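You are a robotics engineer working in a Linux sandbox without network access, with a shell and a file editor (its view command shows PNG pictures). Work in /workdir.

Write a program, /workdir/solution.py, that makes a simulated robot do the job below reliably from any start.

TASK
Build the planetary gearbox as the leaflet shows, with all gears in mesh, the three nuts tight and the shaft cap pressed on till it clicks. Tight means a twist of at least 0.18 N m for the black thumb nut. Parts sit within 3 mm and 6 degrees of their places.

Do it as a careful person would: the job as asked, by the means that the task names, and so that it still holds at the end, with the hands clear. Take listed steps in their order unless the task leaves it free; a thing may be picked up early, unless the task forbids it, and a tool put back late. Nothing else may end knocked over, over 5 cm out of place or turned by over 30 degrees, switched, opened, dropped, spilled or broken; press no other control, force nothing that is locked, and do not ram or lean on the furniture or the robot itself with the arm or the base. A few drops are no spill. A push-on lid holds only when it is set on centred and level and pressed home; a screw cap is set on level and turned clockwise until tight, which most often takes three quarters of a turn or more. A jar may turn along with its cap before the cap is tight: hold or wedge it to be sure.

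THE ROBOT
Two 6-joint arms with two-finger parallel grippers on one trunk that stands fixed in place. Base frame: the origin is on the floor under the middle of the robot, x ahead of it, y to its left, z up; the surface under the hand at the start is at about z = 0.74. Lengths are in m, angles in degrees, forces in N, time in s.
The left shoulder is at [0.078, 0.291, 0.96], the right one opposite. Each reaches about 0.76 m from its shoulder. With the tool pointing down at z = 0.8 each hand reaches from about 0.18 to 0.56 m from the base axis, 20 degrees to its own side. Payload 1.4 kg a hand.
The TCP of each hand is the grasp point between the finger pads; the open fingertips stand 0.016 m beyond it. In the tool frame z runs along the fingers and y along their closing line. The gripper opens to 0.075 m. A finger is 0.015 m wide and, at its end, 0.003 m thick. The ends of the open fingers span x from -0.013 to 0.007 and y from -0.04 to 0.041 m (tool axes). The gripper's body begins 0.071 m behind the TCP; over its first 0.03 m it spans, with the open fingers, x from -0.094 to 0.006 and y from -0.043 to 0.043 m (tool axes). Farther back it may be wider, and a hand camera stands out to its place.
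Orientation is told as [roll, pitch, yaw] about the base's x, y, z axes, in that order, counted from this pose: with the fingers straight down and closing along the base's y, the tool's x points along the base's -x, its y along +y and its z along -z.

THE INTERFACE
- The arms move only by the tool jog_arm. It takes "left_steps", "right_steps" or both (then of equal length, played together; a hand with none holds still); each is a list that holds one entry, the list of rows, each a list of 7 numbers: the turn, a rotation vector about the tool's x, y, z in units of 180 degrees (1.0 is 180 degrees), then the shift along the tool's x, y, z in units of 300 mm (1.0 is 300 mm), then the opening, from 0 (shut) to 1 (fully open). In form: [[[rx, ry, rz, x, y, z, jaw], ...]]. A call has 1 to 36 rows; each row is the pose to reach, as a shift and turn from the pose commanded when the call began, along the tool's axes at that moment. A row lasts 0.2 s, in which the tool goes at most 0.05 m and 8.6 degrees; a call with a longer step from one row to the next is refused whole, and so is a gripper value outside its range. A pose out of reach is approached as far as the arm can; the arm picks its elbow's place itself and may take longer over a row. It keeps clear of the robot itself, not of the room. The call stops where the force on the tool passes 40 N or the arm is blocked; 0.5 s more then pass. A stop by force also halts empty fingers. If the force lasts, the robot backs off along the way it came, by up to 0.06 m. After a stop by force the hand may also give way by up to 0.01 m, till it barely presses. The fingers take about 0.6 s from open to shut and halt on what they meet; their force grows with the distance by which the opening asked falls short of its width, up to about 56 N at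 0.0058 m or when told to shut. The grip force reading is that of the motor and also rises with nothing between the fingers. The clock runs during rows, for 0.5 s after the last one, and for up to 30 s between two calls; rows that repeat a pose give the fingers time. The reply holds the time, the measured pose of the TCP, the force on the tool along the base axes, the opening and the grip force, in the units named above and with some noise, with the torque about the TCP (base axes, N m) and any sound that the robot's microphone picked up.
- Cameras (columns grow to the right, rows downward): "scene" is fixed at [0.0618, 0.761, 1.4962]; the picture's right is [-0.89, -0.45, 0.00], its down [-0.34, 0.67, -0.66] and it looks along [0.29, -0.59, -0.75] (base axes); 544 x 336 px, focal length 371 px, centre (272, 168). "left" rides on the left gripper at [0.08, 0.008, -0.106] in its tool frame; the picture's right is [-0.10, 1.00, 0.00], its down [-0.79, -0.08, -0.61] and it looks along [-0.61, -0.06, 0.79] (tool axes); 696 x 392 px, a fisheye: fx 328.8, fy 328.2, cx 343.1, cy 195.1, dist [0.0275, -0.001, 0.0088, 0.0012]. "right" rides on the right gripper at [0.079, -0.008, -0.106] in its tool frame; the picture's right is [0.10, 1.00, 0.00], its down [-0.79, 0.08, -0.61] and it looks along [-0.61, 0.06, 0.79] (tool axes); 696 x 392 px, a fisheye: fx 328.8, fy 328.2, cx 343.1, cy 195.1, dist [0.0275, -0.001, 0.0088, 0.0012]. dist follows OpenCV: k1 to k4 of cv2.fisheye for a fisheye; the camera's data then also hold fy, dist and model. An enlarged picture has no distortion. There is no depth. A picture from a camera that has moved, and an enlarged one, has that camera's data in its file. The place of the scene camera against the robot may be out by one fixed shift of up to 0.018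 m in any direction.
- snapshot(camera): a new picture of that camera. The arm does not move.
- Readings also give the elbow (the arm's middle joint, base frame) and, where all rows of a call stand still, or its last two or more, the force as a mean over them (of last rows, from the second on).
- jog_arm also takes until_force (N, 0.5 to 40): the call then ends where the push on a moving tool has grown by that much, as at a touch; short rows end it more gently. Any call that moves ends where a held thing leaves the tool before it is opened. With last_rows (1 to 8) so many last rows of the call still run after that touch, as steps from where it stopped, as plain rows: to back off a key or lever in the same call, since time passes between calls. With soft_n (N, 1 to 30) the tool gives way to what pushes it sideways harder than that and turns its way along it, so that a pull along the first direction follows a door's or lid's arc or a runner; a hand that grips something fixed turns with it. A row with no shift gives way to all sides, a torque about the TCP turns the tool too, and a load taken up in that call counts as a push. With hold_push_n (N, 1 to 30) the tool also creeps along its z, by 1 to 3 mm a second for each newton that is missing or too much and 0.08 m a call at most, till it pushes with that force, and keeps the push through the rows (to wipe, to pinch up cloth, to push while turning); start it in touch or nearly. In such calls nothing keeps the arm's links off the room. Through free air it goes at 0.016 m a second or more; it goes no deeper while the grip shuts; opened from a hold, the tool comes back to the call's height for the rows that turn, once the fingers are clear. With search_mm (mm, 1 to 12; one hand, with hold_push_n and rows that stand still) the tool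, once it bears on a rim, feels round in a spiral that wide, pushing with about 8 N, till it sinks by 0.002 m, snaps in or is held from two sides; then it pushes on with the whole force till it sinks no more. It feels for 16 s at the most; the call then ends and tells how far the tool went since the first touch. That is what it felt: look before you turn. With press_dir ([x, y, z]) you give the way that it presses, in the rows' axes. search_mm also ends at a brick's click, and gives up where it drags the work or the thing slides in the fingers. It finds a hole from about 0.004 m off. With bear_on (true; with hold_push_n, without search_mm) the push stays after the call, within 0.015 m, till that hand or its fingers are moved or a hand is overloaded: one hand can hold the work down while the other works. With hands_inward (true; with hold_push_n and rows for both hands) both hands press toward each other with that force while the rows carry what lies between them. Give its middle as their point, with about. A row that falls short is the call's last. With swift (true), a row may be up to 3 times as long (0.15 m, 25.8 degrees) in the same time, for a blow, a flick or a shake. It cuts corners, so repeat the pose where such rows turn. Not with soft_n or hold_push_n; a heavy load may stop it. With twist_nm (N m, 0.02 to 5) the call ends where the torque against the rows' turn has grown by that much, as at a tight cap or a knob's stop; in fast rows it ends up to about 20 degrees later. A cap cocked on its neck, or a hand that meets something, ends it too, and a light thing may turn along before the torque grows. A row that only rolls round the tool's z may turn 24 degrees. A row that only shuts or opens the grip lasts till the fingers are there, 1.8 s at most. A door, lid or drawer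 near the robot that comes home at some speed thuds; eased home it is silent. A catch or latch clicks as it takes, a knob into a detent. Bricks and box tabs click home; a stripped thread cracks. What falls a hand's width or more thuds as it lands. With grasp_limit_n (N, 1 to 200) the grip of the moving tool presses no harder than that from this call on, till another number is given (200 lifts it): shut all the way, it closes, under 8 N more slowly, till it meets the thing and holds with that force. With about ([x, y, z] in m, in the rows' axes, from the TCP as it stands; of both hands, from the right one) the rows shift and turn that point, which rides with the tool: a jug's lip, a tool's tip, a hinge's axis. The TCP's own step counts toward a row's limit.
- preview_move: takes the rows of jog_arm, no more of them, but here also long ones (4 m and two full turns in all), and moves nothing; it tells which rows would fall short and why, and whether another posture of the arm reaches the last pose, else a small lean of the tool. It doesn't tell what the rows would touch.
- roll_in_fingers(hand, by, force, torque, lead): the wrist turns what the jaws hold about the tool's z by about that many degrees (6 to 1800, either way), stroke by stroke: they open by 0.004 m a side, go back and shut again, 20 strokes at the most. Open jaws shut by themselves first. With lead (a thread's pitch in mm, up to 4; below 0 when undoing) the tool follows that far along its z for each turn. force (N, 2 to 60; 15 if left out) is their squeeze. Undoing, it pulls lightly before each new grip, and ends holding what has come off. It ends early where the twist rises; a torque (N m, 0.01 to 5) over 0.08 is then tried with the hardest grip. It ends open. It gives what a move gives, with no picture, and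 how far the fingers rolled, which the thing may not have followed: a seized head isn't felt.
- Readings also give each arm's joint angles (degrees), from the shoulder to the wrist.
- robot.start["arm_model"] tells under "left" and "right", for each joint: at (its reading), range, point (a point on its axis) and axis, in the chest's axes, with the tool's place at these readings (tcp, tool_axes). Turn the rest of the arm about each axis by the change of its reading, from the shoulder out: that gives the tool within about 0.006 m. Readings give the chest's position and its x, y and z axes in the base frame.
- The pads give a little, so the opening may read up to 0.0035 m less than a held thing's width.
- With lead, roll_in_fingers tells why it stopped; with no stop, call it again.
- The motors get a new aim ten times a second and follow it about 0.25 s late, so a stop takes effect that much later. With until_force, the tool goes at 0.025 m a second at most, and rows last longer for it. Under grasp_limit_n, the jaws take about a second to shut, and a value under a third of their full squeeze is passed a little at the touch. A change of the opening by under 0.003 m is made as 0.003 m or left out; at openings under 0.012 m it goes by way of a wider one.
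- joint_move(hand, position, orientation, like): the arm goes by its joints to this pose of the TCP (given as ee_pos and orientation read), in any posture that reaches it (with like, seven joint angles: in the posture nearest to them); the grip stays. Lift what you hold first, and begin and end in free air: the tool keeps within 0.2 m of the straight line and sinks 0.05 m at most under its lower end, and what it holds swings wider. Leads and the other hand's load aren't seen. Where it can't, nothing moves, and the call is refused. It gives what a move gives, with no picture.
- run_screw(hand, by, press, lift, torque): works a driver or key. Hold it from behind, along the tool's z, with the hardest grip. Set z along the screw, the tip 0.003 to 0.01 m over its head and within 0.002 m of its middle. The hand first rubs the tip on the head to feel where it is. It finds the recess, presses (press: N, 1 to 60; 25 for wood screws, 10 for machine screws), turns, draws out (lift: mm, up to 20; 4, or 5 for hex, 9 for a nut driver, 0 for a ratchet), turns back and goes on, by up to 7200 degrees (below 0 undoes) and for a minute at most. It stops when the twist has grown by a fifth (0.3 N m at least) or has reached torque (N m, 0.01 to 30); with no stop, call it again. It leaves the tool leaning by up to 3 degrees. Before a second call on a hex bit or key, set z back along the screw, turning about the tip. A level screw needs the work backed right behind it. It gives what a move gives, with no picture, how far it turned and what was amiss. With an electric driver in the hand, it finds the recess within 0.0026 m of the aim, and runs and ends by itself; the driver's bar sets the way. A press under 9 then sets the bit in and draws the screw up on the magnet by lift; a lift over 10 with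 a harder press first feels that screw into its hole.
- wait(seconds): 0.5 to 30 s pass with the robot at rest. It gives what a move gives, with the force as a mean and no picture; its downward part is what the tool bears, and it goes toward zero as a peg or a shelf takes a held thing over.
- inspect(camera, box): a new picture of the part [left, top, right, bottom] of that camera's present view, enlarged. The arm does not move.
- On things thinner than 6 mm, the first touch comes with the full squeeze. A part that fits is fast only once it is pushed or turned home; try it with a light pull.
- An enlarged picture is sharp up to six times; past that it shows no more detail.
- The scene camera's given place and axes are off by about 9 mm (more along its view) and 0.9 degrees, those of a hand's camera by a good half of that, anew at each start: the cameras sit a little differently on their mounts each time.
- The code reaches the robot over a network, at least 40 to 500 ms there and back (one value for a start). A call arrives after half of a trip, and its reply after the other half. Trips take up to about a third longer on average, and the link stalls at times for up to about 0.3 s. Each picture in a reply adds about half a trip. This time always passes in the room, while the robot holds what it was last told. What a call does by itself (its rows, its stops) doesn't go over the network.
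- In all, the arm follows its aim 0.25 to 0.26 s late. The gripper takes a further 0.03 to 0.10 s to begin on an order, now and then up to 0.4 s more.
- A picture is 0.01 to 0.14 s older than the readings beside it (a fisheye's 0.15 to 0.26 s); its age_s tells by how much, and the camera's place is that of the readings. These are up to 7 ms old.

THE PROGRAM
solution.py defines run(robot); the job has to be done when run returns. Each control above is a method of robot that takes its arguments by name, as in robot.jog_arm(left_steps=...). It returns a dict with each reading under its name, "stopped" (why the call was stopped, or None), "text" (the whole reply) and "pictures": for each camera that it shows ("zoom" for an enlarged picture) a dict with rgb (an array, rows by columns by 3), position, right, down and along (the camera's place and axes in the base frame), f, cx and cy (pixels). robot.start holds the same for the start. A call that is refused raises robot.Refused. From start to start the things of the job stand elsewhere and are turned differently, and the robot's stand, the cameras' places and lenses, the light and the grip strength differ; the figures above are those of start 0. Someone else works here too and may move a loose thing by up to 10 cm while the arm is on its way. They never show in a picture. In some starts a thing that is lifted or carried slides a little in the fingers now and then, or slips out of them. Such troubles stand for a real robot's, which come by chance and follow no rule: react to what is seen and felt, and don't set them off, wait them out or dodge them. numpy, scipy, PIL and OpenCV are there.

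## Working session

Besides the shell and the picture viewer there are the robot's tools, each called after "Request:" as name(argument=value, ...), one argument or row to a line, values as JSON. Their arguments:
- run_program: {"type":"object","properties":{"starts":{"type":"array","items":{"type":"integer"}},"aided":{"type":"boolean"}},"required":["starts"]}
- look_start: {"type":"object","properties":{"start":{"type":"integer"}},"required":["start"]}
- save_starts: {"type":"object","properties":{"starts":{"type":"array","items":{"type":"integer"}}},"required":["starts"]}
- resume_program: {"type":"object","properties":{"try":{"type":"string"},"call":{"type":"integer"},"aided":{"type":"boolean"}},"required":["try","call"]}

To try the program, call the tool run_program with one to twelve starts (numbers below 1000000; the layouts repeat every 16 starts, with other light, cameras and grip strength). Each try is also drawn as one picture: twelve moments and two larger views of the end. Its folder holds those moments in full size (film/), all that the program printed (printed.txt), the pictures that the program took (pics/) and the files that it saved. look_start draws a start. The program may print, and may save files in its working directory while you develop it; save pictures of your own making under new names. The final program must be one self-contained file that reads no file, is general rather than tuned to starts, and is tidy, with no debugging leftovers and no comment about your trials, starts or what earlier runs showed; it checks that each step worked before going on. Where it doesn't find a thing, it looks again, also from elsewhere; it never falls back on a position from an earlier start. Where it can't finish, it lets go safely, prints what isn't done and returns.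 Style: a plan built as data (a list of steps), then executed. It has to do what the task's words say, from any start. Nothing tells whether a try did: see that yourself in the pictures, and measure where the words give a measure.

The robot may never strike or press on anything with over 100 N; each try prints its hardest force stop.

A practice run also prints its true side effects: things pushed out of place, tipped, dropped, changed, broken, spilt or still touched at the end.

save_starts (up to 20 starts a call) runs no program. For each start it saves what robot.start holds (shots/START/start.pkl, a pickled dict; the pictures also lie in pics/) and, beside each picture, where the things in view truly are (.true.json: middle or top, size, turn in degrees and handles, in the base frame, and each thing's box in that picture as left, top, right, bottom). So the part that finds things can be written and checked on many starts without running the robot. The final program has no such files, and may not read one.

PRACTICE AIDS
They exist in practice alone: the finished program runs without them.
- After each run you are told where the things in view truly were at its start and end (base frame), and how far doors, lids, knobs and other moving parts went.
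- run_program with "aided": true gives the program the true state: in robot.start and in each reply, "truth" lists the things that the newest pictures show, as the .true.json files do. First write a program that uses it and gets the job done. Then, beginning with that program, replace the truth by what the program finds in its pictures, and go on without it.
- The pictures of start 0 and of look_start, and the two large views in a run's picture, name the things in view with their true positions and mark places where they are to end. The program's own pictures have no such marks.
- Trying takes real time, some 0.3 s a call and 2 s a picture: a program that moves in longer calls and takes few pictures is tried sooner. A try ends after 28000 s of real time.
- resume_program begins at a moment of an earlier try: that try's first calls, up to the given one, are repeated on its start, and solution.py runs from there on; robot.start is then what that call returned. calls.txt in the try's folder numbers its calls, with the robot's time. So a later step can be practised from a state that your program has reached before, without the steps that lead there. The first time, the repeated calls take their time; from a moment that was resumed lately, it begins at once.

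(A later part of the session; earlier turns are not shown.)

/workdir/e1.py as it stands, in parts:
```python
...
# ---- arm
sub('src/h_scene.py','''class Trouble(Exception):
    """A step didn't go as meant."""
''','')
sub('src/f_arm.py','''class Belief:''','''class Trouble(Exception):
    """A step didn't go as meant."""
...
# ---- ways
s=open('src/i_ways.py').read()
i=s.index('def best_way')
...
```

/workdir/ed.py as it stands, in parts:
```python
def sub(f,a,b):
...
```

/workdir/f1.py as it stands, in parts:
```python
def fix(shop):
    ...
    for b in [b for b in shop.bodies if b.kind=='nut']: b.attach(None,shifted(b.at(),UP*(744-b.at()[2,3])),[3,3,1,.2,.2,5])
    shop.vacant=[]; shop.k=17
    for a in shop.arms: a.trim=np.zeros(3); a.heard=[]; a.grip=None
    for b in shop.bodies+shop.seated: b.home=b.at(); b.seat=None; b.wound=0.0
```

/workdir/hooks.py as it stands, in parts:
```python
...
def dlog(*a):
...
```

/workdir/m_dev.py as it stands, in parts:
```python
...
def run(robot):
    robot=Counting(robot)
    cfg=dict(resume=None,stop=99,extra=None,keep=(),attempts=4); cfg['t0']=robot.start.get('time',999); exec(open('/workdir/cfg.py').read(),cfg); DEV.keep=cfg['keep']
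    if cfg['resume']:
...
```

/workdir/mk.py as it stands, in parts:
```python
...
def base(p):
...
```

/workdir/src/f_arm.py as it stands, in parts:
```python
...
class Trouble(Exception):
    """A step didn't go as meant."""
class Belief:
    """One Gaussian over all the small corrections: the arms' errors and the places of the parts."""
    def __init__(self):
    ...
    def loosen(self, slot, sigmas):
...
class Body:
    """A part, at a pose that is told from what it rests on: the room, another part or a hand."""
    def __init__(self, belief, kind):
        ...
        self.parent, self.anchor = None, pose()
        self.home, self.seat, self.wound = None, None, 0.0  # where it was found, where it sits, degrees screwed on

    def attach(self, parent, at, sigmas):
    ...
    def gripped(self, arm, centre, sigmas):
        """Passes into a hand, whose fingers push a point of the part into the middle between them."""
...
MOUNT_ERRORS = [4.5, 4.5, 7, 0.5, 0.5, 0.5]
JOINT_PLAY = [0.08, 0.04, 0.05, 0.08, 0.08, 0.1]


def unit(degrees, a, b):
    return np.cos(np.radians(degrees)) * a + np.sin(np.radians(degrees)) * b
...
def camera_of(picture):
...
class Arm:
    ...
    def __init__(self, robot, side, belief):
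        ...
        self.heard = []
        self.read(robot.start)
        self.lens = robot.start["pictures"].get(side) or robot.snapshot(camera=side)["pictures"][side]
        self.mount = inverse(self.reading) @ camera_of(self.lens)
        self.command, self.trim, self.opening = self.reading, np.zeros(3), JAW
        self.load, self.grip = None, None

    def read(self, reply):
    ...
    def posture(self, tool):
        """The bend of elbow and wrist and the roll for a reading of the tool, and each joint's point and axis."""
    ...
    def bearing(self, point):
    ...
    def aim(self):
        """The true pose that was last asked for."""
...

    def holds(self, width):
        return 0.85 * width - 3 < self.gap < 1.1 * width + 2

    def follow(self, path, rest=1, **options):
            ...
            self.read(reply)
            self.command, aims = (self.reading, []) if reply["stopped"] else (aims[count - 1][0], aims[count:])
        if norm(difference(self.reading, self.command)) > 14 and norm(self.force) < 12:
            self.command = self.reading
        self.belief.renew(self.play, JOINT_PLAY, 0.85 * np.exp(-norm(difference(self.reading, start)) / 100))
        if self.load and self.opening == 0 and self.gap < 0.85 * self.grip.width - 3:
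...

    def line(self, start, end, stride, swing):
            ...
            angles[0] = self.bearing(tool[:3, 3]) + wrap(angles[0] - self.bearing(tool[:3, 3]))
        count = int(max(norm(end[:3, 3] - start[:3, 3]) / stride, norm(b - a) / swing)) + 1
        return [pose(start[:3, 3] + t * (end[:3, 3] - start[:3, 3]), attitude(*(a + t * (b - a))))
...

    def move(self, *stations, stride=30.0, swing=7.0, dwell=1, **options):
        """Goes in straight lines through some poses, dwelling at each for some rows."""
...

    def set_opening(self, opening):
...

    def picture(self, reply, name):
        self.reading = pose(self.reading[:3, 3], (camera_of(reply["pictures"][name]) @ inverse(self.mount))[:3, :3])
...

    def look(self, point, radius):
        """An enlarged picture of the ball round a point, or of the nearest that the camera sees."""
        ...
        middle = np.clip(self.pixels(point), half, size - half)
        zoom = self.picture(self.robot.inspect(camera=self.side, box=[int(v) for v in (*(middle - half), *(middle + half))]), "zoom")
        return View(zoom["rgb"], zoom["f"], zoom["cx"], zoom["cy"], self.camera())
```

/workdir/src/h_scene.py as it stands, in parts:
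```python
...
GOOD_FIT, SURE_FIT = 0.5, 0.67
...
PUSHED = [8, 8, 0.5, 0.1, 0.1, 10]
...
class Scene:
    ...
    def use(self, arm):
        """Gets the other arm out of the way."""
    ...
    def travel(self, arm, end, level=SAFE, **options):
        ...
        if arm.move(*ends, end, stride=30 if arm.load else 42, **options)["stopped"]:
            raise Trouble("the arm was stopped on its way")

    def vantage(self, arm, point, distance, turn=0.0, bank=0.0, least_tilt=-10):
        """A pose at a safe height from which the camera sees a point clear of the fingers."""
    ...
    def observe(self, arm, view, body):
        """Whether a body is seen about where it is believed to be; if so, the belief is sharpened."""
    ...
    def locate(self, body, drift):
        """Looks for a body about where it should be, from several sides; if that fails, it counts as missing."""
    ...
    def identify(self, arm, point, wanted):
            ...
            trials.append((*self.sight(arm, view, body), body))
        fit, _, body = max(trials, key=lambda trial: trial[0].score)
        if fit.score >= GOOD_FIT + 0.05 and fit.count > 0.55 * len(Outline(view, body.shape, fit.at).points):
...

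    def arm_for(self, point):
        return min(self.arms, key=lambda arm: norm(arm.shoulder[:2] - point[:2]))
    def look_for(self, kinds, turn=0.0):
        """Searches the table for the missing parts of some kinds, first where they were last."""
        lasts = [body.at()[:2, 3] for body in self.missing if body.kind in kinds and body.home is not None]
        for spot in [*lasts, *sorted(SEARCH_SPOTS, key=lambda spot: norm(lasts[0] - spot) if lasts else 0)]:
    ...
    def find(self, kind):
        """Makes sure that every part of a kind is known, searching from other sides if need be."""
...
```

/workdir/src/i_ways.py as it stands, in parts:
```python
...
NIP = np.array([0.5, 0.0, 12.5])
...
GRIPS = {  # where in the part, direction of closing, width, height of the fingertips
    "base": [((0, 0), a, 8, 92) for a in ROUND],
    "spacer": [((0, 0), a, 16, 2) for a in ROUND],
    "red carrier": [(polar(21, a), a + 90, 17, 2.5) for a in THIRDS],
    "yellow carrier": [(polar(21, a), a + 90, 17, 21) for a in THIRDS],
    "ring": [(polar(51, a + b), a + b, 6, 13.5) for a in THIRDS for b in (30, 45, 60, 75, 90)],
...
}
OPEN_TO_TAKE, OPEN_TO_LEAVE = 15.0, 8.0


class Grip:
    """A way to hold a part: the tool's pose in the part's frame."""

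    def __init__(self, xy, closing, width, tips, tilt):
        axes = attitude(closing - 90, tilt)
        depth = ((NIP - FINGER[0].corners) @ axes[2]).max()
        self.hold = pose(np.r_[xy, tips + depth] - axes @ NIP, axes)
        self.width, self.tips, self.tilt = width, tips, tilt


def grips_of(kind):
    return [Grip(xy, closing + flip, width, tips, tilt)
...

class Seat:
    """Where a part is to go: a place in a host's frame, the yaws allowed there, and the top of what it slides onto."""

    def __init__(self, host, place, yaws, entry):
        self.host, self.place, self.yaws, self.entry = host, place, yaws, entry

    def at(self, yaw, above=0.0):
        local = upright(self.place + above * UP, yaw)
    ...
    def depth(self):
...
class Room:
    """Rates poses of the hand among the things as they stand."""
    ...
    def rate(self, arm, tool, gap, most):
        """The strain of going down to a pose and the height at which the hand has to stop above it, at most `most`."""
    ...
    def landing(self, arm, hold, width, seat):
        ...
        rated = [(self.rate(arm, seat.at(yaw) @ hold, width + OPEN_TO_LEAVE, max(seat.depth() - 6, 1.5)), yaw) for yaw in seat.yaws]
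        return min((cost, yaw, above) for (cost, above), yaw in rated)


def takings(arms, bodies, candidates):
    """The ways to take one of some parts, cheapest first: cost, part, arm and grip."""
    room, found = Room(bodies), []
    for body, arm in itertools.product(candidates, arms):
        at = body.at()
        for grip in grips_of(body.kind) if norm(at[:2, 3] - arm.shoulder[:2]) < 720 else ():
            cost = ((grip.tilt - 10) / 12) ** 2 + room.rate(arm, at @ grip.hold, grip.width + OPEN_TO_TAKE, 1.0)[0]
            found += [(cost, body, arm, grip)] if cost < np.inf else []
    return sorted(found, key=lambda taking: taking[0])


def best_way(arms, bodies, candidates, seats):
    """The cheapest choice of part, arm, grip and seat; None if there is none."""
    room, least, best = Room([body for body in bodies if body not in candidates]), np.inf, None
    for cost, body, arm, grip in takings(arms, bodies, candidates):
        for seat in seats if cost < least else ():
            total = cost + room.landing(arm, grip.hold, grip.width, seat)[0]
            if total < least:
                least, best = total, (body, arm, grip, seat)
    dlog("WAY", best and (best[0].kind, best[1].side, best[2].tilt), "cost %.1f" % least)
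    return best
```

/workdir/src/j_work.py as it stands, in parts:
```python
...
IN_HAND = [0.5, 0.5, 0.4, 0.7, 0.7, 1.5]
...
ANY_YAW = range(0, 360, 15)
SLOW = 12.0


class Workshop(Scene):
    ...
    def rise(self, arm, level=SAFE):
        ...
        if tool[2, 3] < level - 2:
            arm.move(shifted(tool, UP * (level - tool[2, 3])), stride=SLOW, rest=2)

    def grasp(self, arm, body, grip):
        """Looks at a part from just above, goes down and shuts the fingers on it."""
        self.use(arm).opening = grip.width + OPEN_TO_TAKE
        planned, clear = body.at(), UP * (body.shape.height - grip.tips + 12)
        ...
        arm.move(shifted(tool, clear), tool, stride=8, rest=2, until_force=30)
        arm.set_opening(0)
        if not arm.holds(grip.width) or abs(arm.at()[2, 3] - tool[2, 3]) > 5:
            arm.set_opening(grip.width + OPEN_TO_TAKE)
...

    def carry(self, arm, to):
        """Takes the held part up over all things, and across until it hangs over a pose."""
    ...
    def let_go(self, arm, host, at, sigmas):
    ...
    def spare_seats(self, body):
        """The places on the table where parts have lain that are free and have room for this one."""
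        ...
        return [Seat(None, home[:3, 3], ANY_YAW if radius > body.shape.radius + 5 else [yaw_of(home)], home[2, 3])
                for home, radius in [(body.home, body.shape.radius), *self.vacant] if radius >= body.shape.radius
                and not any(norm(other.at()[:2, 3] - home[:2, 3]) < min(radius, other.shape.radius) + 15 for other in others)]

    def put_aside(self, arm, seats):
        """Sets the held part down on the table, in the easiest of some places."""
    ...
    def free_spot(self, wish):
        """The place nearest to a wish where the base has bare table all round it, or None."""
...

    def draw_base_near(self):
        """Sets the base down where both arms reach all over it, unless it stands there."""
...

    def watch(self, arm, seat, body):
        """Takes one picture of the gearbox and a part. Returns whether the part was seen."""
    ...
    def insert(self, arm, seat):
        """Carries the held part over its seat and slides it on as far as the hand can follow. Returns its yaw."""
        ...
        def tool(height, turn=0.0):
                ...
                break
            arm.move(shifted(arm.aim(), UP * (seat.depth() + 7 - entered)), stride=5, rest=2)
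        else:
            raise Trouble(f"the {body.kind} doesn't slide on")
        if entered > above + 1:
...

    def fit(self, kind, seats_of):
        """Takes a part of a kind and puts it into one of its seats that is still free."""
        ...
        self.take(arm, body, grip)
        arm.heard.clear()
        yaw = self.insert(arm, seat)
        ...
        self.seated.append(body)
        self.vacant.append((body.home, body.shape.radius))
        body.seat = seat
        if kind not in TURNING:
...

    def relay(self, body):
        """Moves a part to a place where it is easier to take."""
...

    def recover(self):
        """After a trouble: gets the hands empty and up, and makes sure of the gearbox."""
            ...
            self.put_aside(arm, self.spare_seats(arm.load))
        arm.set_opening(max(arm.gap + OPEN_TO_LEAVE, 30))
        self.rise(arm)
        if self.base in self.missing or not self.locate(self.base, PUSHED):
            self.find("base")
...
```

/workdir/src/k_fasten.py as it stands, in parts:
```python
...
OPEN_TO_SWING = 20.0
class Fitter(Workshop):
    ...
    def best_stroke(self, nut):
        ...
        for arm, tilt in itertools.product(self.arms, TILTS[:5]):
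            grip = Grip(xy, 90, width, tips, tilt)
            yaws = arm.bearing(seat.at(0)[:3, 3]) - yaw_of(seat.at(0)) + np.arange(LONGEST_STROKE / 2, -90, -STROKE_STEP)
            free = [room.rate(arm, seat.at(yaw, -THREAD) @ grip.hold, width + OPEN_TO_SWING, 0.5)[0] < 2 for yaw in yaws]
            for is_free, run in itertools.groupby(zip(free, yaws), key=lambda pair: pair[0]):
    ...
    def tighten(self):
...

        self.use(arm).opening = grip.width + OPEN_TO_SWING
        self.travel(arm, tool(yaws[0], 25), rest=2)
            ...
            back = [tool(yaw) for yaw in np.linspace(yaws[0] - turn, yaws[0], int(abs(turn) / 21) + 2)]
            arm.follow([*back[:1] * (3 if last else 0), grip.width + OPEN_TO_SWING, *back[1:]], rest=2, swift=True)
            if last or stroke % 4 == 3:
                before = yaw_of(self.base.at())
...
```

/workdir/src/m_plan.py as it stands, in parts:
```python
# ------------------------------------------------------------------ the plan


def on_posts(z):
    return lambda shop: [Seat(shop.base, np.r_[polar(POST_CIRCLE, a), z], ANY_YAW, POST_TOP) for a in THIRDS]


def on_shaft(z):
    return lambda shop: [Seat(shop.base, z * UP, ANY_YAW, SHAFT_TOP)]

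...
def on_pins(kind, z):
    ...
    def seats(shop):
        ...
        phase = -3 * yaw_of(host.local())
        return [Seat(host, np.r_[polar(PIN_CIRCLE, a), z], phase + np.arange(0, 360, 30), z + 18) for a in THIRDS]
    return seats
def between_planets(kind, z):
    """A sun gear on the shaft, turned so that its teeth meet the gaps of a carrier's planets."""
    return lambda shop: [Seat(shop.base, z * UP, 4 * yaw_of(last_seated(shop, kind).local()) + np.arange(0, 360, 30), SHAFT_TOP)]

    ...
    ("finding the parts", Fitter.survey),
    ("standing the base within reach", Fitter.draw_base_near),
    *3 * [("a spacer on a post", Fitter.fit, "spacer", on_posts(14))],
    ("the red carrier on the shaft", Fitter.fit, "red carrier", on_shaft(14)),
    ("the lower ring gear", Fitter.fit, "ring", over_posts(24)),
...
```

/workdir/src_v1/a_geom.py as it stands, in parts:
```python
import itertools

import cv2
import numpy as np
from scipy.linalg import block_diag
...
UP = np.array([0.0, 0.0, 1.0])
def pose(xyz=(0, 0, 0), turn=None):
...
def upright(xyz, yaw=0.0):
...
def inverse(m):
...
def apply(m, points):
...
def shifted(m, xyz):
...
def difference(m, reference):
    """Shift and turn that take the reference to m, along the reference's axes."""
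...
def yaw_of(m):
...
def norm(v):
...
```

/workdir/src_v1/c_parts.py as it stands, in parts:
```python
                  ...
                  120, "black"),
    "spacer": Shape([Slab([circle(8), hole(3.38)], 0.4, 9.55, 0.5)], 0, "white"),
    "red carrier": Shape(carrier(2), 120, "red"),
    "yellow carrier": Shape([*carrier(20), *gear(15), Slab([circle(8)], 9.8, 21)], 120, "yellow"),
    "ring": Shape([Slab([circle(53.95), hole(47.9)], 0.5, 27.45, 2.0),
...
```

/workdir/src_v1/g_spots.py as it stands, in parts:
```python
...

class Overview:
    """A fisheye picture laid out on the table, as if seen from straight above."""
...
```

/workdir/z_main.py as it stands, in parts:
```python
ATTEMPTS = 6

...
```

```bash
cd /workdir && cp -r src src_v2 && cat > /tmp/e.py <<'E'
import sys; sys.path.insert(0,'/workdir')
from ed import sub,between
sub('src/a_geom.py','import itertools\n','import itertools\nimport time\nfrom collections import namedtuple\n')
f='src/f_arm.py'
sub(f,'''        self.home, self.seat, self.wound = None, None, 0.0  # where it was found, where it sits, degrees screwed on
''','''        self.met, self.seat, self.wound = False, None, 0.0  # whether it was ever seen, where it sits, degrees screwed on
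''')
sub(f,'''JOINT_PLAY = [0.08, 0.04, 0.05, 0.08, 0.08, 0.1]
''','''JOINT_PLAY = [0.08, 0.04, 0.05, 0.08, 0.08, 0.1]
ELBOW_STEP = 8.0  # degrees a row
PICTURE_AGE = 0.3  # s
''')
sub(f,'''        self.read(robot.start)
        self.lens = robot.start["pictures"].get(side) or robot.snapshot(camera=side)["pictures"][side]
''','''        self.read(robot.wait(seconds=0.5))
        self.lens = robot.snapshot(camera=side)["pictures"][side]
''')
sub(f,'''        self.load, self.grip = None, None
''','''        self.load, self.grip, self.adrift = None, None, False
''')
sub(f,'''    def holds(self, width):''','''    def take_bearings(self):
        """After a stop, the pose that is commanded is unknown until the arm hangs in free air."""
        if self.adrift or norm(difference(self.reading, self.command)) > 14:
            self.command, self.trim, self.adrift = self.reading, np.zeros(3), False

    def holds(self, width):''')
sub(f,'''            self.command, aims = (self.reading, []) if reply["stopped"] else (aims[count - 1][0], aims[count:])
        if norm(difference(self.reading, self.command)) > 14 and norm(self.force) < 12:
            self.command = self.reading
''','''            self.command, aims = (self.reading, []) if reply["stopped"] else (aims[count - 1][0], aims[count:])
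            self.adrift |= bool(reply["stopped"])
''')
between(f,'''        count = int(max(norm(end[:3, 3]''','''    def move(self''','''
        def between(share):
            return pose(start[:3, 3] + share * (end[:3, 3] - start[:3, 3]), attitude(*(a + share * (b - a))))

        shares = np.linspace(0, 1, 9)
        bends = np.diff([self.posture(between(share))[0][0] for share in shares])
        rows = np.maximum(max(norm(end[:3, 3] - start[:3, 3]) / stride, norm(b - a) / swing) / 8, np.abs(bends) / ELBOW_STEP)
        ends = np.linspace(0, rows.sum(), int(rows.sum()) + 2)[1:]
        return [between(share) for share in np.interp(ends, np.r_[0, rows.cumsum()], shares)]

''')
between(f,'''    def picture(self, reply, name):''','''    def look(self''','''    def picture(self, control, name, **options):
        """A picture that was exposed with the arm at rest."""
        for _ in range(3):
            time.sleep(PICTURE_AGE)
            picture = control(camera=self.side, **options)["pictures"][name]
            before, self.reading = self.reading, camera_of(picture) @ inverse(self.mount)
            dlog("     crept", difference(self.reading, before))
            if norm(difference(self.reading, before)) < 1.5:
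                break
        return picture

    def overview(self):
        return self.picture(self.robot.snapshot, self.side)["rgb"]

''')
sub(f,'''self.picture(self.robot.inspect(camera=self.side, box=[int(v) for v in (*(middle - half), *(middle + half))]), "zoom")''',
'''self.picture(self.robot.inspect, "zoom", box=[int(v) for v in (*(middle - half), *(middle + half))])''')

f='src/c_parts.py'
sub(f,'''0, "white"),
}''','''0, "white"),
    "snag": Shape([Slab([circle(3)], 0, 10)]),  # something unseen that a finger has met
}''')

f='src/g_spots.py'
sub(f,'''class Overview:''','''def has_its_colour(view, shape, at):
    """Whether a view shows the colour of a shape just inside its edges."""
    outline = Outline(view, shape, at)
    columns, rows = np.clip(view.project(apply(at, outline.points - outline.away)), 0, np.array(view.rgb.shape[1::-1]) - 1).astype(int).T
    hue, saturation, value = cv2.cvtColor(np.median(view.rgb[rows, columns], axis=0)[None, None], cv2.COLOR_RGB2HSV).ravel()
    value /= np.percentile(view.rgb.max(2), 80)
    dlog("colour", shape.colour, "%.0f %.2f %.2f" % (hue, saturation, value))
    if shape.colour in HUES:
        low, high = HUES[shape.colour]
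        return saturation > 0.35 and abs(wrap(hue - (low + high) / 2)) < (high - low) / 2 + 8
    return value < 0.6 if shape.colour == "black" else value > 0.6 and saturation < 0.47


class Overview:''')

f='src/h_scene.py'
sub(f,'''            raise Trouble("the arm was stopped on its way")
''','''            raise Trouble("the arm was stopped on its way")
        arm.take_bearings()
''')
between(f,'''        fit, _, body = max(trials''','''    def arm_for''','''        for fit, _, body in sorted(trials, key=lambda trial: -trial[0].score):
            if (fit.score >= GOOD_FIT + 0.05 and fit.count > 0.55 * len(Outline(view, body.shape, fit.at).points)
                    and has_its_colour(view, body.shape, fit.at)):
                body.attach(None, upright((*fit.at[:2, 3], TABLE + 2.5), yaw_of(fit.at)), [20, 20, 2.5, 0.2, 0.2, 5])
                if self.observe(arm, view, body):
                    self.missing.remove(body)
                    self.bodies.append(body)
                    body.met = True
                return

''')
sub(f,'''body.kind in kinds and body.home is not None]''','''body.kind in kinds and body.met]''')

f='src/i_ways.py'
sub(f,'''OPEN_TO_TAKE, OPEN_TO_LEAVE = 15.0, 8.0
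''','''OPEN_TO_LEAVE = 8.0
TAKES = [(15, 0), (9, 0), (9, 3)]  # how much wider the fingers open and how much higher they grip, as room gets scarce
Way = namedtuple("Way", "cost body arm grip seat yaw")
''')
sub(f,'''width, tips, tilt):
        axes''','''width, tips, tilt, wider):
        axes''')
sub(f,'''        self.width, self.tips, self.tilt = width, tips, tilt
''','''        self.width, self.tips, self.tilt, self.opening = width, tips, tilt, width + wider
''')
between(f,'''def grips_of(kind):''','''class Seat:''','''def grips_of(kind, wider, higher):
    return [Grip(xy, closing + flip, width, tips + higher, tilt, wider)
            for tilt in TILTS for xy, closing, width, tips in GRIPS[kind] for flip in (0, 180)]


''')
sub(f,'''    def __init__(self, host, place, yaws, entry):
        self.host, self.place, self.yaws, self.entry = host, place, yaws, entry
''','''    def __init__(self, host, place, yaws, entry, meshes=False):
        self.host, self.place, self.yaws, self.entry, self.meshes = host, place, yaws, entry, meshes
''')
sub(f,'''        return min((cost, yaw, above) for (cost, above), yaw in rated)''','''        return min((cost + seat.meshes * max(above - 7, 0), yaw, above) for (cost, above), yaw in rated)''')
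s=open(f).read(); s=s[:s.index('def takings')]+'''def takings(arms, bodies, candidates):
    """The ways to take one of some parts, cheapest first: cost, part, arm and grip."""
    room, found = Room(bodies), []
    for wider, higher in TAKES:
        for body, arm in itertools.product(candidates, arms):
            at = body.at()
            for grip in grips_of(body.kind, wider, higher) if norm(at[:2, 3] - arm.shoulder[:2]) < 720 else ():
                cost = ((grip.tilt - 10) / 12) ** 2 + room.rate(arm, at @ grip.hold, grip.opening, 1.0)[0]
                found += [(cost, body, arm, grip)] if cost < np.inf else []
        if found:
            break
    return sorted(found, key=lambda taking: taking[0])


def ways_to(seats, arms, bodies, candidates):
    """For each seat, the cheapest way to bring one of some parts there; where there is none, its cost is endless."""
    room = Room([body for body in bodies if body not in candidates])
    ways = [Way(np.inf, None, None, None, seat, None) for seat in seats]
    for cost, body, arm, grip in takings(arms, bodies, candidates):
        for k, way in enumerate(ways):
            if cost < way.cost:
                landing, yaw, _ = room.landing(arm, grip.hold, grip.width, way.seat)
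                if cost + landing < way.cost:
                    ways[k] = Way(cost + landing, body, arm, grip, way.seat, yaw)
    return ways
'''; open(f,'w').write(s)

f='src/j_work.py'
sub(f,'''SLOW = 12.0
''','''SLOW = 12.0
AWKWARD = 3.5  # the cost of a way from which a detour is considered
''')
sub(f,'''            arm.move(shifted(tool, UP * (level - tool[2, 3])), stride=SLOW, rest=2)
''','''            arm.move(shifted(tool, UP * (level - tool[2, 3])), stride=SLOW, rest=2)
            arm.take_bearings()
''')
sub(f,'''self.use(arm).opening = grip.width + OPEN_TO_TAKE''','''self.use(arm).opening = grip.opening''')
between(f,'''        arm.set_opening(0)
        if not arm.holds(grip.width) or''','''    def carry(self''','''        if arm.at()[2, 3] > tool[2, 3] + 5:
            self.note_snags(arm)
            raise Trouble(f"the fingers met something beside the {body.kind}")
        arm.set_opening(0)
        if not arm.holds(grip.width):
            self.belief.loosen(body.slot, PUSHED)
            raise Trouble(f"the grip on the {body.kind} missed")

    def note_snags(self, arm):
        """Keeps later grips away from where the fingertips stand."""
        for along, side in itertools.product((-4, 5), (-1, 1)):
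            snag = Body(self.belief, "snag")
            snag.anchor = upright(apply(arm.at(), (along, side * (arm.gap / 2 + 1), 16)) - snag.shape.height * UP)
            self.bodies.append(snag)

    def take(self, way):
        self.grasp(way.arm, way.body, way.grip)
        if way.body.parent is None and way.body is not self.base:
            self.vacant.append((way.body.at(), way.body.shape.radius))
        way.body.gripped(way.arm, apply(way.grip.hold, NIP), IN_HAND)
        way.arm.load, way.arm.grip = way.body, way.grip

''')
sub(f,'''                for home, radius in [(body.home, body.shape.radius), *self.vacant] if radius >= body.shape.radius
''','''                for home, radius in self.vacant if radius >= body.shape.radius
''')
between(f,'''    def draw_base_near(self):''','''    def watch(self''','''    def stand_base(self):
        """Sets the base down near the arms, turned so that its posts are least in the left hand's way."""
        at = self.base.at()
        wish = np.array([max(min(body.at()[0, 3] for body in self.bodies) + 35, 330), at[1, 3], TABLE])
        spot = self.free_spot(wish) if at[0, 3] > wish[0] + 25 else None
        place = at[:3, 3] if spot is None else np.r_[spot[:2], at[2, 3]]
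        turn = wrap(self.left.bearing(place) + 30 - yaw_of(at), 60)
        if norm(place - at[:3, 3]) < 15 and abs(turn) < 10:
            return
        way, = ways_to([Seat(None, place, [yaw_of(at) + turn], place[2])], self.arms, self.bodies, [self.base])
        if way.cost == np.inf:
            raise Trouble("the base is out of reach")
        self.take(way)
        arm, end = way.arm, way.seat.at(way.yaw) @ way.grip.hold
        arm.move(shifted(arm.at(), 14 * UP), stride=5)
        arm.move(shifted(end, 12 * UP), stride=SLOW, swing=4)
        arm.move(end, stride=3, rest=2)
        at = self.base.at()
        self.let_go(arm, None, upright(np.r_[at[:2, 3], place[2]], yaw_of(at)), [4, 4, 1, 0.15, 0.15, 3])
        if not self.locate(self.base, PUSHED):
            raise Trouble("the base didn't get where it was to go")

''')
sub(f,'''            arm.move(shifted(arm.aim(), UP * (seat.depth() + 7 - entered)), stride=5, rest=2)
''','''            arm.move(shifted(arm.aim(), UP * (seat.depth() + 7 - entered)), stride=5, rest=2)
            arm.take_bearings()
''')
between(f,'''    def fit(self, kind''','''        arm.heard.clear()''','''    def detour(self, body, direct):
        """A way to a spare place from which a part gets to its seat more easily than it does now, or None."""
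        def to_go(way, at):
            return min(way.cost, 20 + norm(at[:2, 3] - direct.seat.at(0)[:2, 3]) / 25)

        others, least, best = [other for other in self.bodies if other is not body], to_go(direct, body.at()) - 1.5, None
        for way in ways_to(self.spare_seats(body), self.arms, self.bodies, [body]):
            if 0.3 * way.cost < least:
                there = Body(Belief(), body.kind)
                there.anchor = way.seat.at(way.yaw)
                cost = 0.3 * way.cost + to_go(*ways_to([direct.seat], self.arms, [*others, there], [there]), there.at())
                if cost < least:
                    least, best = cost, way
        return best

    def way_for(self, kind, seats):
        """The way to the hardest of some seats, after moving a part to a better place if that helps."""
        for detours_left in (2, 1, 0):
            loose = [body for body in self.bodies if body.kind == kind and body not in self.seated]
            loose = [body for body in loose if body.parent] or loose
            way = max(ways_to(seats, self.arms, self.bodies, loose), key=lambda way: way.cost)
            body = way.body or min(loose, key=lambda body: norm(body.at()[:2, 3] - self.base.at()[:2, 3]))
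            detour = self.detour(body, way) if way.cost > AWKWARD and detours_left else None
            dlog("WAY", way.arm and (way.arm.side, way.grip.tilt, way.grip.opening), "cost %.1f" % way.cost, detour and ("DETOUR", detour.arm.side, detour.grip.tilt, detour.seat.place, detour.cost))
            if detour is None:
                break
            self.take(detour)
            self.put_aside(detour.arm, [detour.seat._replace(yaws=[detour.yaw])])
        if way.cost == np.inf:
            self.bodies = [other for other in self.bodies if other.kind != "snag"]
            self.locate(body, PUSHED)
            raise Trouble(f"there is no way to bring the {kind} to its seat")
        return way

    def fit(self, kind, seats_of):
        """Takes a part of a kind and puts it into one of its seats that is still free."""
        self.find(kind)
        way = self.way_for(kind, [seat for seat in seats_of(self) if all(norm(body.at()[:3, 3] - seat.at(0)[:3, 3]) > 9
                                                                         for body in self.seated if body.kind == kind)])
        arm, body, seat = way.arm, way.body, way.seat
        self.take(way)
''')
sub(f,'''        self.vacant.append((body.home, body.shape.radius))
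''','')
between(f,'''    def relay(self''','''    def recover(self''','')
f='src/i_ways.py'
between(f,'''class Seat:''','''    def at(self, yaw''','''class Seat(namedtuple("Seat", "host place yaws entry meshes", defaults=[False])):
    """Where a part is to go: a place in a host's frame, the yaws allowed there, the top of what it slides onto,
    and whether its teeth have to mesh."""

''')
f='src/k_fasten.py'
sub(f,'''Grip(xy, 90, width, tips, tilt)''','''Grip(xy, 90, width, tips, tilt, OPEN_TO_SWING)''')
sub(f,'''@ grip.hold, width + OPEN_TO_SWING, 0.5)''','''@ grip.hold, grip.opening, 0.5)''')
sub(f,'''self.use(arm).opening = grip.width + OPEN_TO_SWING''','''self.use(arm).opening = grip.opening''')
sub(f,'''grip.width + OPEN_TO_SWING, *back[1:]], rest=2, swift=True)
''','''grip.opening, *back[1:]], rest=2, swift=True)
            arm.take_bearings()
''')
f='src/m_plan.py'
sub(f,'''def on_shaft(z):
    return lambda shop: [Seat(shop.base, z * UP, ANY_YAW, SHAFT_TOP)]''','''def on_shaft(z, yaws=ANY_YAW):
    return lambda shop: [Seat(shop.base, z * UP, yaws, SHAFT_TOP)]''')
sub(f,'''z + 18) for a''','''z + 18, True) for a''')
sub(f,'''np.arange(0, 360, 30), SHAFT_TOP)]''','''np.arange(0, 360, 30), SHAFT_TOP, True)]''')
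sub(f,'''"red carrier", on_shaft(14))''','''"red carrier", on_shaft(14, BETWEEN_POSTS))''')
sub(f,'''Fitter.draw_base_near''','''Fitter.stand_base''')
sub(f,'''---- the plan

''','''---- the plan

BETWEEN_POSTS = [a + b for a in THIRDS for b in (47, 60, 73)]

''')
E
python /tmp/e.py && cat ed.py && sed -i 's/^ATTEMPTS = 6/ATTEMPTS = 8/' z_main.py && python build.py hooks.py m_dev.py && grep -n "home\b" src/*.py | cut -c1-150
```

```text
def sub(f,a,b):
    f='/workdir/'+f; s=open(f).read(); assert s.count(a)==1,(f,a,s.count(a)); open(f,'w').write(s.replace(a,b))
def between(f,a,b,new):
    """replace from the start of a up to (not including) b"""
    f='/workdir/'+f; s=open(f).read(); i=s.index(a); j=s.index(b,i+1) if b else len(s); open(f,'w').write(s[:i]+new+s[j:])
src/j_work.py:76:        return [Seat(None, home[:3, 3], ANY_YAW if radius > body.shape.radius + 5 else [yaw_of(home)], home[2, 3])
src/j_work.py:77:                for home, radius in self.vacant if radius >= body.shape.radius
src/j_work.py:78:                and not any(norm(other.at()[:2, 3] - home[:2, 3]) < min(radius, other.shape.radius) + 15 for other in others)]
src/m_plan.py:55:    ("pressing the cap home", Fitter.press_cap),
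```

```bash
cd /workdir && cat > /tmp/e.py <<'E'
import sys; sys.path.insert(0,'/workdir')
from ed import sub,between
sub('src/j_work.py','''        arm.set_opening(max(arm.gap + OPEN_TO_LEAVE, 30))
        self.rise(arm)
''','''        if arm.opening == 0:
            arm.set_opening(arm.gap + OPEN_TO_LEAVE)
        self.rise(arm)
''')
sub('f1.py','''shop.vacant=[]; shop.k=17''','''shop.vacant=[(upright((x,y,744)),17.2) for x in (337,405) for y in (-12,-80,-148)]+[(upright((505,-170,744),8),71),(upright((341,321,744),8),39),(upright((360,480,744),8),71)]; shop.k=23''')
sub('f1.py','''a.grip=None''','''a.grip=None; a.adrift=False''')
sub('f1.py','''b.home=b.at()''','''b.met=True''')
E
python /tmp/e.py; cat > cfg.py <<'E'
attempts=8
if t0>1: resume='014_start16/state_15_c337.pkl'; fix='f1.py'
E
python build.py hooks.py m_dev.py
```

```text
(no output)
```

Request:
resume_program(
  try="014_start16",
  call=337,
)

```text
start 16: the program ran to its end; ended at 956 s after 144 calls; force stops 0; side effects: gb right tipped; gb right on the floor; gb nut2 on the floor; picture: runs/031_start16/film.png
truly, at the start (base frame, m): gearbox base middle [0.459, 0.153, 0.795], turned -80.0 degrees; red planet carrier middle [0.341, 0.321, 0.758], turned -81.0 degrees; yellow planet carrier middle [0.511, 0.327, 0.767], turned -106.0 degrees; ring gear middle [0.36, 0.48, 0.758], turned -119.0 degrees; planet gear middle [0.337, -0.01, 0.753], turned -90.0 degrees; planet gear middle [0.337, -0.078, 0.753], turned -73.0 degrees; planet gear middle [0.337, -0.146, 0.753], turned -56.0 degrees; ring gear middle [0.509, 0.492, 0.758], turned -91.0 degrees; planet gear middle [0.405, -0.014, 0.753], turned -81.0 degrees; planet gear middle [0.405, -0.082, 0.753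], turned -64.0 degrees; planet gear middle [0.405, -0.15, 0.753], turned -47.0 degrees; sun gear middle [0.34, -0.22, 0.767], turned -90.0 degrees; gearbox bridge middle [0.512, -0.185, 0.748], turned -82.0 degrees; crank handle middle [0.551, -0.074, 0.76], turned -148.0 degrees; white spacer middle [0.404, 0.389, 0.749], turned -91.0 degrees; white spacer middle [0.425, 0.341, 0.749], turned -91.0 degrees
truly, at the end (base frame, m): gearbox base middle [0.361, 0.175, 0.795], turned -110.0 degrees; yellow planet carrier middle [0.359, 0.182, 0.787], turned -165.0 degrees; ring gear middle [0.359, 0.183, 0.778], turned 10.0 degrees; planet gear middle [0.389, 0.165, 0.773], turned -21.0 degrees; planet gear middle [0.39, 0.168, 0.801], turned 0.0 degrees; ring gear middle [0.355, 0.17, 0.806], turned 130.0 degrees; planet gear middle [0.353, 0.204, 0.801], turned -61.0 degrees; planet gear middle [0.34, 0.154, 0.801], turned 59.0 degrees; sun gear middle [0.361, 0.175, 0.815], turned -148.0 degrees; gearbox bridge middle [0.375, 0.17, 0.824], turned -110.0 degrees; crank handle middle [0.347, 0.166, 0.844], turned -148.0 degrees; white spacer middle [0.313, 0.136, 0.759], turned 88.0 degrees; white spacer middle [0.419, 0.154, 0.759], turned -58.0 degrees; black thumb nut middle [0.106, -0.171, 0.053], turned 134.0 degrees; shaft cap middle [0.361, 0.175, 0.847], turned 25.0 degrees; ring gear tray middle [0.434, 0.421, 0.747], turned -91.0 degrees
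361 the cap on the shaft : the grip on the cap missed
369 the cap on the shaft : the grip on the cap missed
380 the cap on the shaft : the gearbox isn't seen where it was
382 the cap on the shaft : the cap has slipped from the fingers
steps done 26 of 26 cpu 84
```

```bash
cd /workdir && python lg.py 031_start16 353 392 | grep -vE ' crept| lag ' | cut -c1-215
```

```text
[353 615s] right 3 {until_force: 28} [368.8 107.9 866.2] [-0.5 -17.5 48.5] F [0.7 2.3 0.5] T [-0.02 0.01 -0.04] gap 13.0 56.3
[353 615s] lower 0.0 [-0.6 0.5 1.4 -0.3 -0.3 0.2]
[354 616s] right 1 [368.9 108.5 865.7] [-0.4 -17.9 48.5] F [-2.8 -3.0 0.5] T [0.01 0.01 -0.03] gap 22.1 0.1
[355 618s] right 5 [370.5 108.2 894. ] [0.0 -17.8 48.6] F [0.4 1.1 0.7] T [-0.01 0.01 -0.02] gap 22.1 0.1
[356 618s] fit 393 r base score 0.76 n 1787 d [0.61 -0.31 0.1 0. -0.05 0.04] at [383.02 151.29 739.1 ] yaw 9.6
[356 618s] fit 394 r sun score 0.79 n 208 d [0. -0.01 -0.36 -0.19 0.21 0.5 ] at [382.6 151.38 790.8 ] yaw -28.1
[356 618s] fit 395 r crank score 0.79 n 357 d [0.37 -0.08 0.28 -0.17 0.17 -2.47] at [382.4 150.94 827.41] yaw -120.6
[356 618s] sits crank [-0.0 -0.0 -0. -0.1 0.1 0. ]
[356 618s] STEP 24 the cap on the shaft
[356 618s] WAY (left 28 33) cost 2.6 None
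[357 624s] right 18 [265.3 -434.8 969.5] [-2.0 3.0 -27.9] F [-2.2 0.5 -0.3] T [0.0 0.01 0.01] gap 22.1 0.0
[358 629s] left 21 [581.4 37.1 807. ] [0.6 -31.4 -26.1] F [0.4 0.5 1.4] T [0.03 0.03 0.02] gap 33.4 0.0
[359 629s] fit 396 l cap score 0.70 n 211 d [3.12 -1. -2.43 0.07 0.06 0.05] at [587.26 48.21 738.36] yaw -10.4
[360 632s] left 8 {until_force: 30} [581.5 36.5 771.3] [0.5 -31.6 -26.2] F [2.0 -1.1 1.3] T [0.08 0.04 0.05] gap 33.4 0.2
[361 638s] left 1 [582.8 36.5 771.9] [0.3 -31.7 -24.6] F [-2.9 0.3 1.5] T [0.23 -0.04 0.36] gap 21.8 56.1
[361 638s] TROUBLE Trouble(the grip on the cap missed)
[361 638s] STEP 24 the cap on the shaft 1
[362 639s] left 1 [582.5 36.1 771.8] [0.4 -31.7 -25.6] F [-2.6 1.3 0.7] T [-0.02 -0.09 0.08] gap 29.8 0.0
[363 642s] left 13 [584.6 35.8 902.4] [0.4 -32.1 -25.7] F [5.4 -3.2 1.4] T [-0.01 0.01 -0.02] gap 29.8 0.0
[364 645s] left 11 [395.6 125.1 895.2] [0.3 7.4 -26.0] F [4.9 -1.9 0.6] T [0.03 0.01 -0.01] gap 29.8 0.0
[365 645s] fit 397 l base score 0.66 n 2205 d [-1.2 1.48 0.42 -0.11 0.17 -0.13] at [381.09 152.61 739.47] yaw 9.5
[365 645s] fit 398 l base score 0.66 n 2208 d [-1.19 1.38 0.46 -0.2 0.14 -0.15] at [381.12 152.52 739.52] yaw 9.5
[365 645s] WAY (left 28 33) cost 2.8 None
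[366 653s] left 14 [578.6 39.2 806.1] [0.6 -31.4 -26.4] F [-0.1 0.5 1.8] T [0.02 0.02 -0.02] gap 32.9 0.1
[367 653s] fit 399 l cap score 0.70 n 213 d [2.22 0.02 -1.18 0.08 -0. 5.47] at [588.19 48.77 738.3 ] yaw -4.9
[368 656s] left 8 {until_force: 30} [580.9 38.8 771.5] [0.3 -31.2 -20.9] F [-2.0 2.3 1.9] T [0.04 0.03 -0.02] gap 32.9 0.0
[369 662s] left 1 [581.4 39.2 771.5] [0.0 -31.3 -19.2] F [-3.8 0.3 2.4] T [0.37 0.0 0.49] gap 21.8 55.8
[369 662s] TROUBLE Trouble(the grip on the cap missed)
[369 662s] STEP 24 the cap on the shaft 2
[370 663s] left 1 [581.5 39.5 771. ] [0.1 -31.3 -20.2] F [1.2 -1.9 0.3] T [0.04 0.01 0.07] gap 29.8 0.0
[371 666s] left 13 [583.9 41.4 899.8] [0.2 -31.5 -20.2] F [3.5 -1.4 0.7] T [0.0 -0.07 0.04] gap 29.8 0.1
[372 668s] left 10 [396.7 128.9 897.1] [0.3 7.2 -25.8] F [5.0 -2.2 -0.6] T [0.04 0.01 0.02] gap 29.8 0.1
[373 668s] fit 400 l base score 0.65 n 2199 d [-0.5 0.17 0.4 -0.15 0.12 -0.16] at [381.33 152.29 739.45] yaw 9.5
[373 668s] fit 401 l base score 0.65 n 2203 d [-0.5 0.11 0.44 -0.21 0.11 -0.18] at [381.35 152.23 739.49] yaw 9.5
[373 668s] WAY (left 28 33) cost 3.0 None
[374 676s] left 14 [581.9 40.1 805.8] [0.2 -31.3 -20.9] F [0.2 1.0 0.4] T [-0.07 0.03 -0.02] gap 32.9 0.2
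[375 676s] fit 402 l cap score 0.69 n 214 d [0.83 0.14 -1.28 0.11 0.02 -0.25] at [587.93 49.48 738.07] yaw -5.2
[376 679s] left 8 {until_force: 30} [582.6 38.3 771.2] [0.2 -31.2 -21.0] F [0.2 -0.9 1.6] T [0.0 0.05 0.0] gap 32.9 0.1
[377 685s] left 1 [582.9 39. 771.6] [0.2 -31.3 -19.8] F [-0.3 -1.1 1.4] T [0.35 0.02 0.32] gap 21.6 55.4
[378 688s] left 13 [581.8 41.7 893.8] [0.3 -30.9 -18.3] F [-7.3 2.4 -3.0] T [0.26 -0.21 0.46] gap 21.4 55.9
[379 692s] left 19 [386.6 134.6 897. ] [-3.5 -32.2 -2.6] F [-0.1 -3.8 -1.8] T [0.25 -0.27 0.27] gap 21.1 55.8
[380 692s] fit 403 l base score 0.16 n 943 d [0.03 0.4 0.1 0.02 -0.02 -0.01] at [381.73 152.75 739.17] yaw 9.6
[380 692s] fit 404 l base score 0.22 n 619 d [-10.37 27.2 -2.7 0.16 0.23 -27.44] at [367. 177.46 736.46] yaw -17.8
[380 692s] TROUBLE Trouble("the gearbox isnt seen where it was")
[380 692s] STEP 24 the cap on the shaft 3
[381 700s] left 12 [325.3 -13.1 892.8] [1.5 -28.5 -16.6] F [-1.6 0.5 -1.8] T [0.46 -0.05 -0.13] gap 20.6 55.7
[382 702s] left 7 [331.6 -28.5 794.6] [-1.8 -31.0 -13.6] F [-0.3 -0.1 2.2] T [0.01 0.01 0.01] gap 0.0 43.4 heard: thud thud
[382 702s] TROUBLE Trouble(the cap has slipped from the fingers)
[382 702s] STEP 24 the cap on the shaft 4
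[383 703s] left 1 [331.3 -28.7 794.1] [-1.8 -30.9 -13.7] F [-0.1 0.4 0.9] T [0.03 0.04 -0.02] gap 7.9 0.0
[384 706s] left 11 [334.5 -28. 899. ] [-1.8 -30.9 -13.5] F [-0.5 0.0 -0.9] T [-0.01 0.0 0.0] gap 7.9 0.0
[385 708s] left 10 [397. 127.3 896.3] [0.1 7.2 -25.8] F [-3.7 1.8 -1.0] T [0.03 -0.02 -0.01] gap 7.9 0.0
[386 708s] fit 405 l base score 0.16 n 2198 d [-0.07 -0.04 0.15 0. 0.01 -0.32] at [381.7 152.31 739.22] yaw 9.3
[386 708s] fit 406 l base score 0.19 n 2013 d [-5.02 -8.6 0.13 -0.02 -0.01 -18.99] at [378.25 143.04 739.18] yaw -9.4
[387 715s] left 13 [401.5 152.9 896.6] [-1.6 7.9 33.7] F [3.4 0.3 -0.7] T [0.0 0.02 -0.05] gap 7.9 0.0
[388 715s] fit 407 l base score 0.15 n 2189 d [0.04 -0.52 0.17 -0.02 -0. 0.06] at [381.9 151.85 739.23] yaw 9.7
[388 715s] fit 408 l base score 0.19 n 1967 d [-17.9 16.61 -0.18 0.03 -0.01 -29.27] at [361.35 165.75 738.96] yaw -19.7
[389 724s] left 22 [373.7 119.4 898.1] [2.2 8.2 -85.4] F [3.7 -2.4 0.8] T [0.0 0.01 0.03] gap 7.9 0.0
[390 724s] fit 409 l base score 0.16 n 2166 d [-0.05 -0.05 0.09 0.01 -0.01 -0.02] at [381.72 152.29 739.16] yaw 9.6
[390 724s] fit 410 l base score 0.18 n 1867 d [-23.77 9.66 0.21 0.06 -0.02 -28.69] at [356.72 157.92 739.33] yaw -19.1
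[391 733s] left 20 [266.7 443.9 968.8] [1.7 -2.7 28.4] F [0.0 0.2 -1.1] T [0.0 0.02 -0.01] gap 7.9 0.0
[392 738s] right 20 [334.9 87.5 965.1] [-1.1 -12.7 56.1] F [0.5 -1.2 2.2] T [-0.03 0.02 -0.02] gap 22.1 0.0
```

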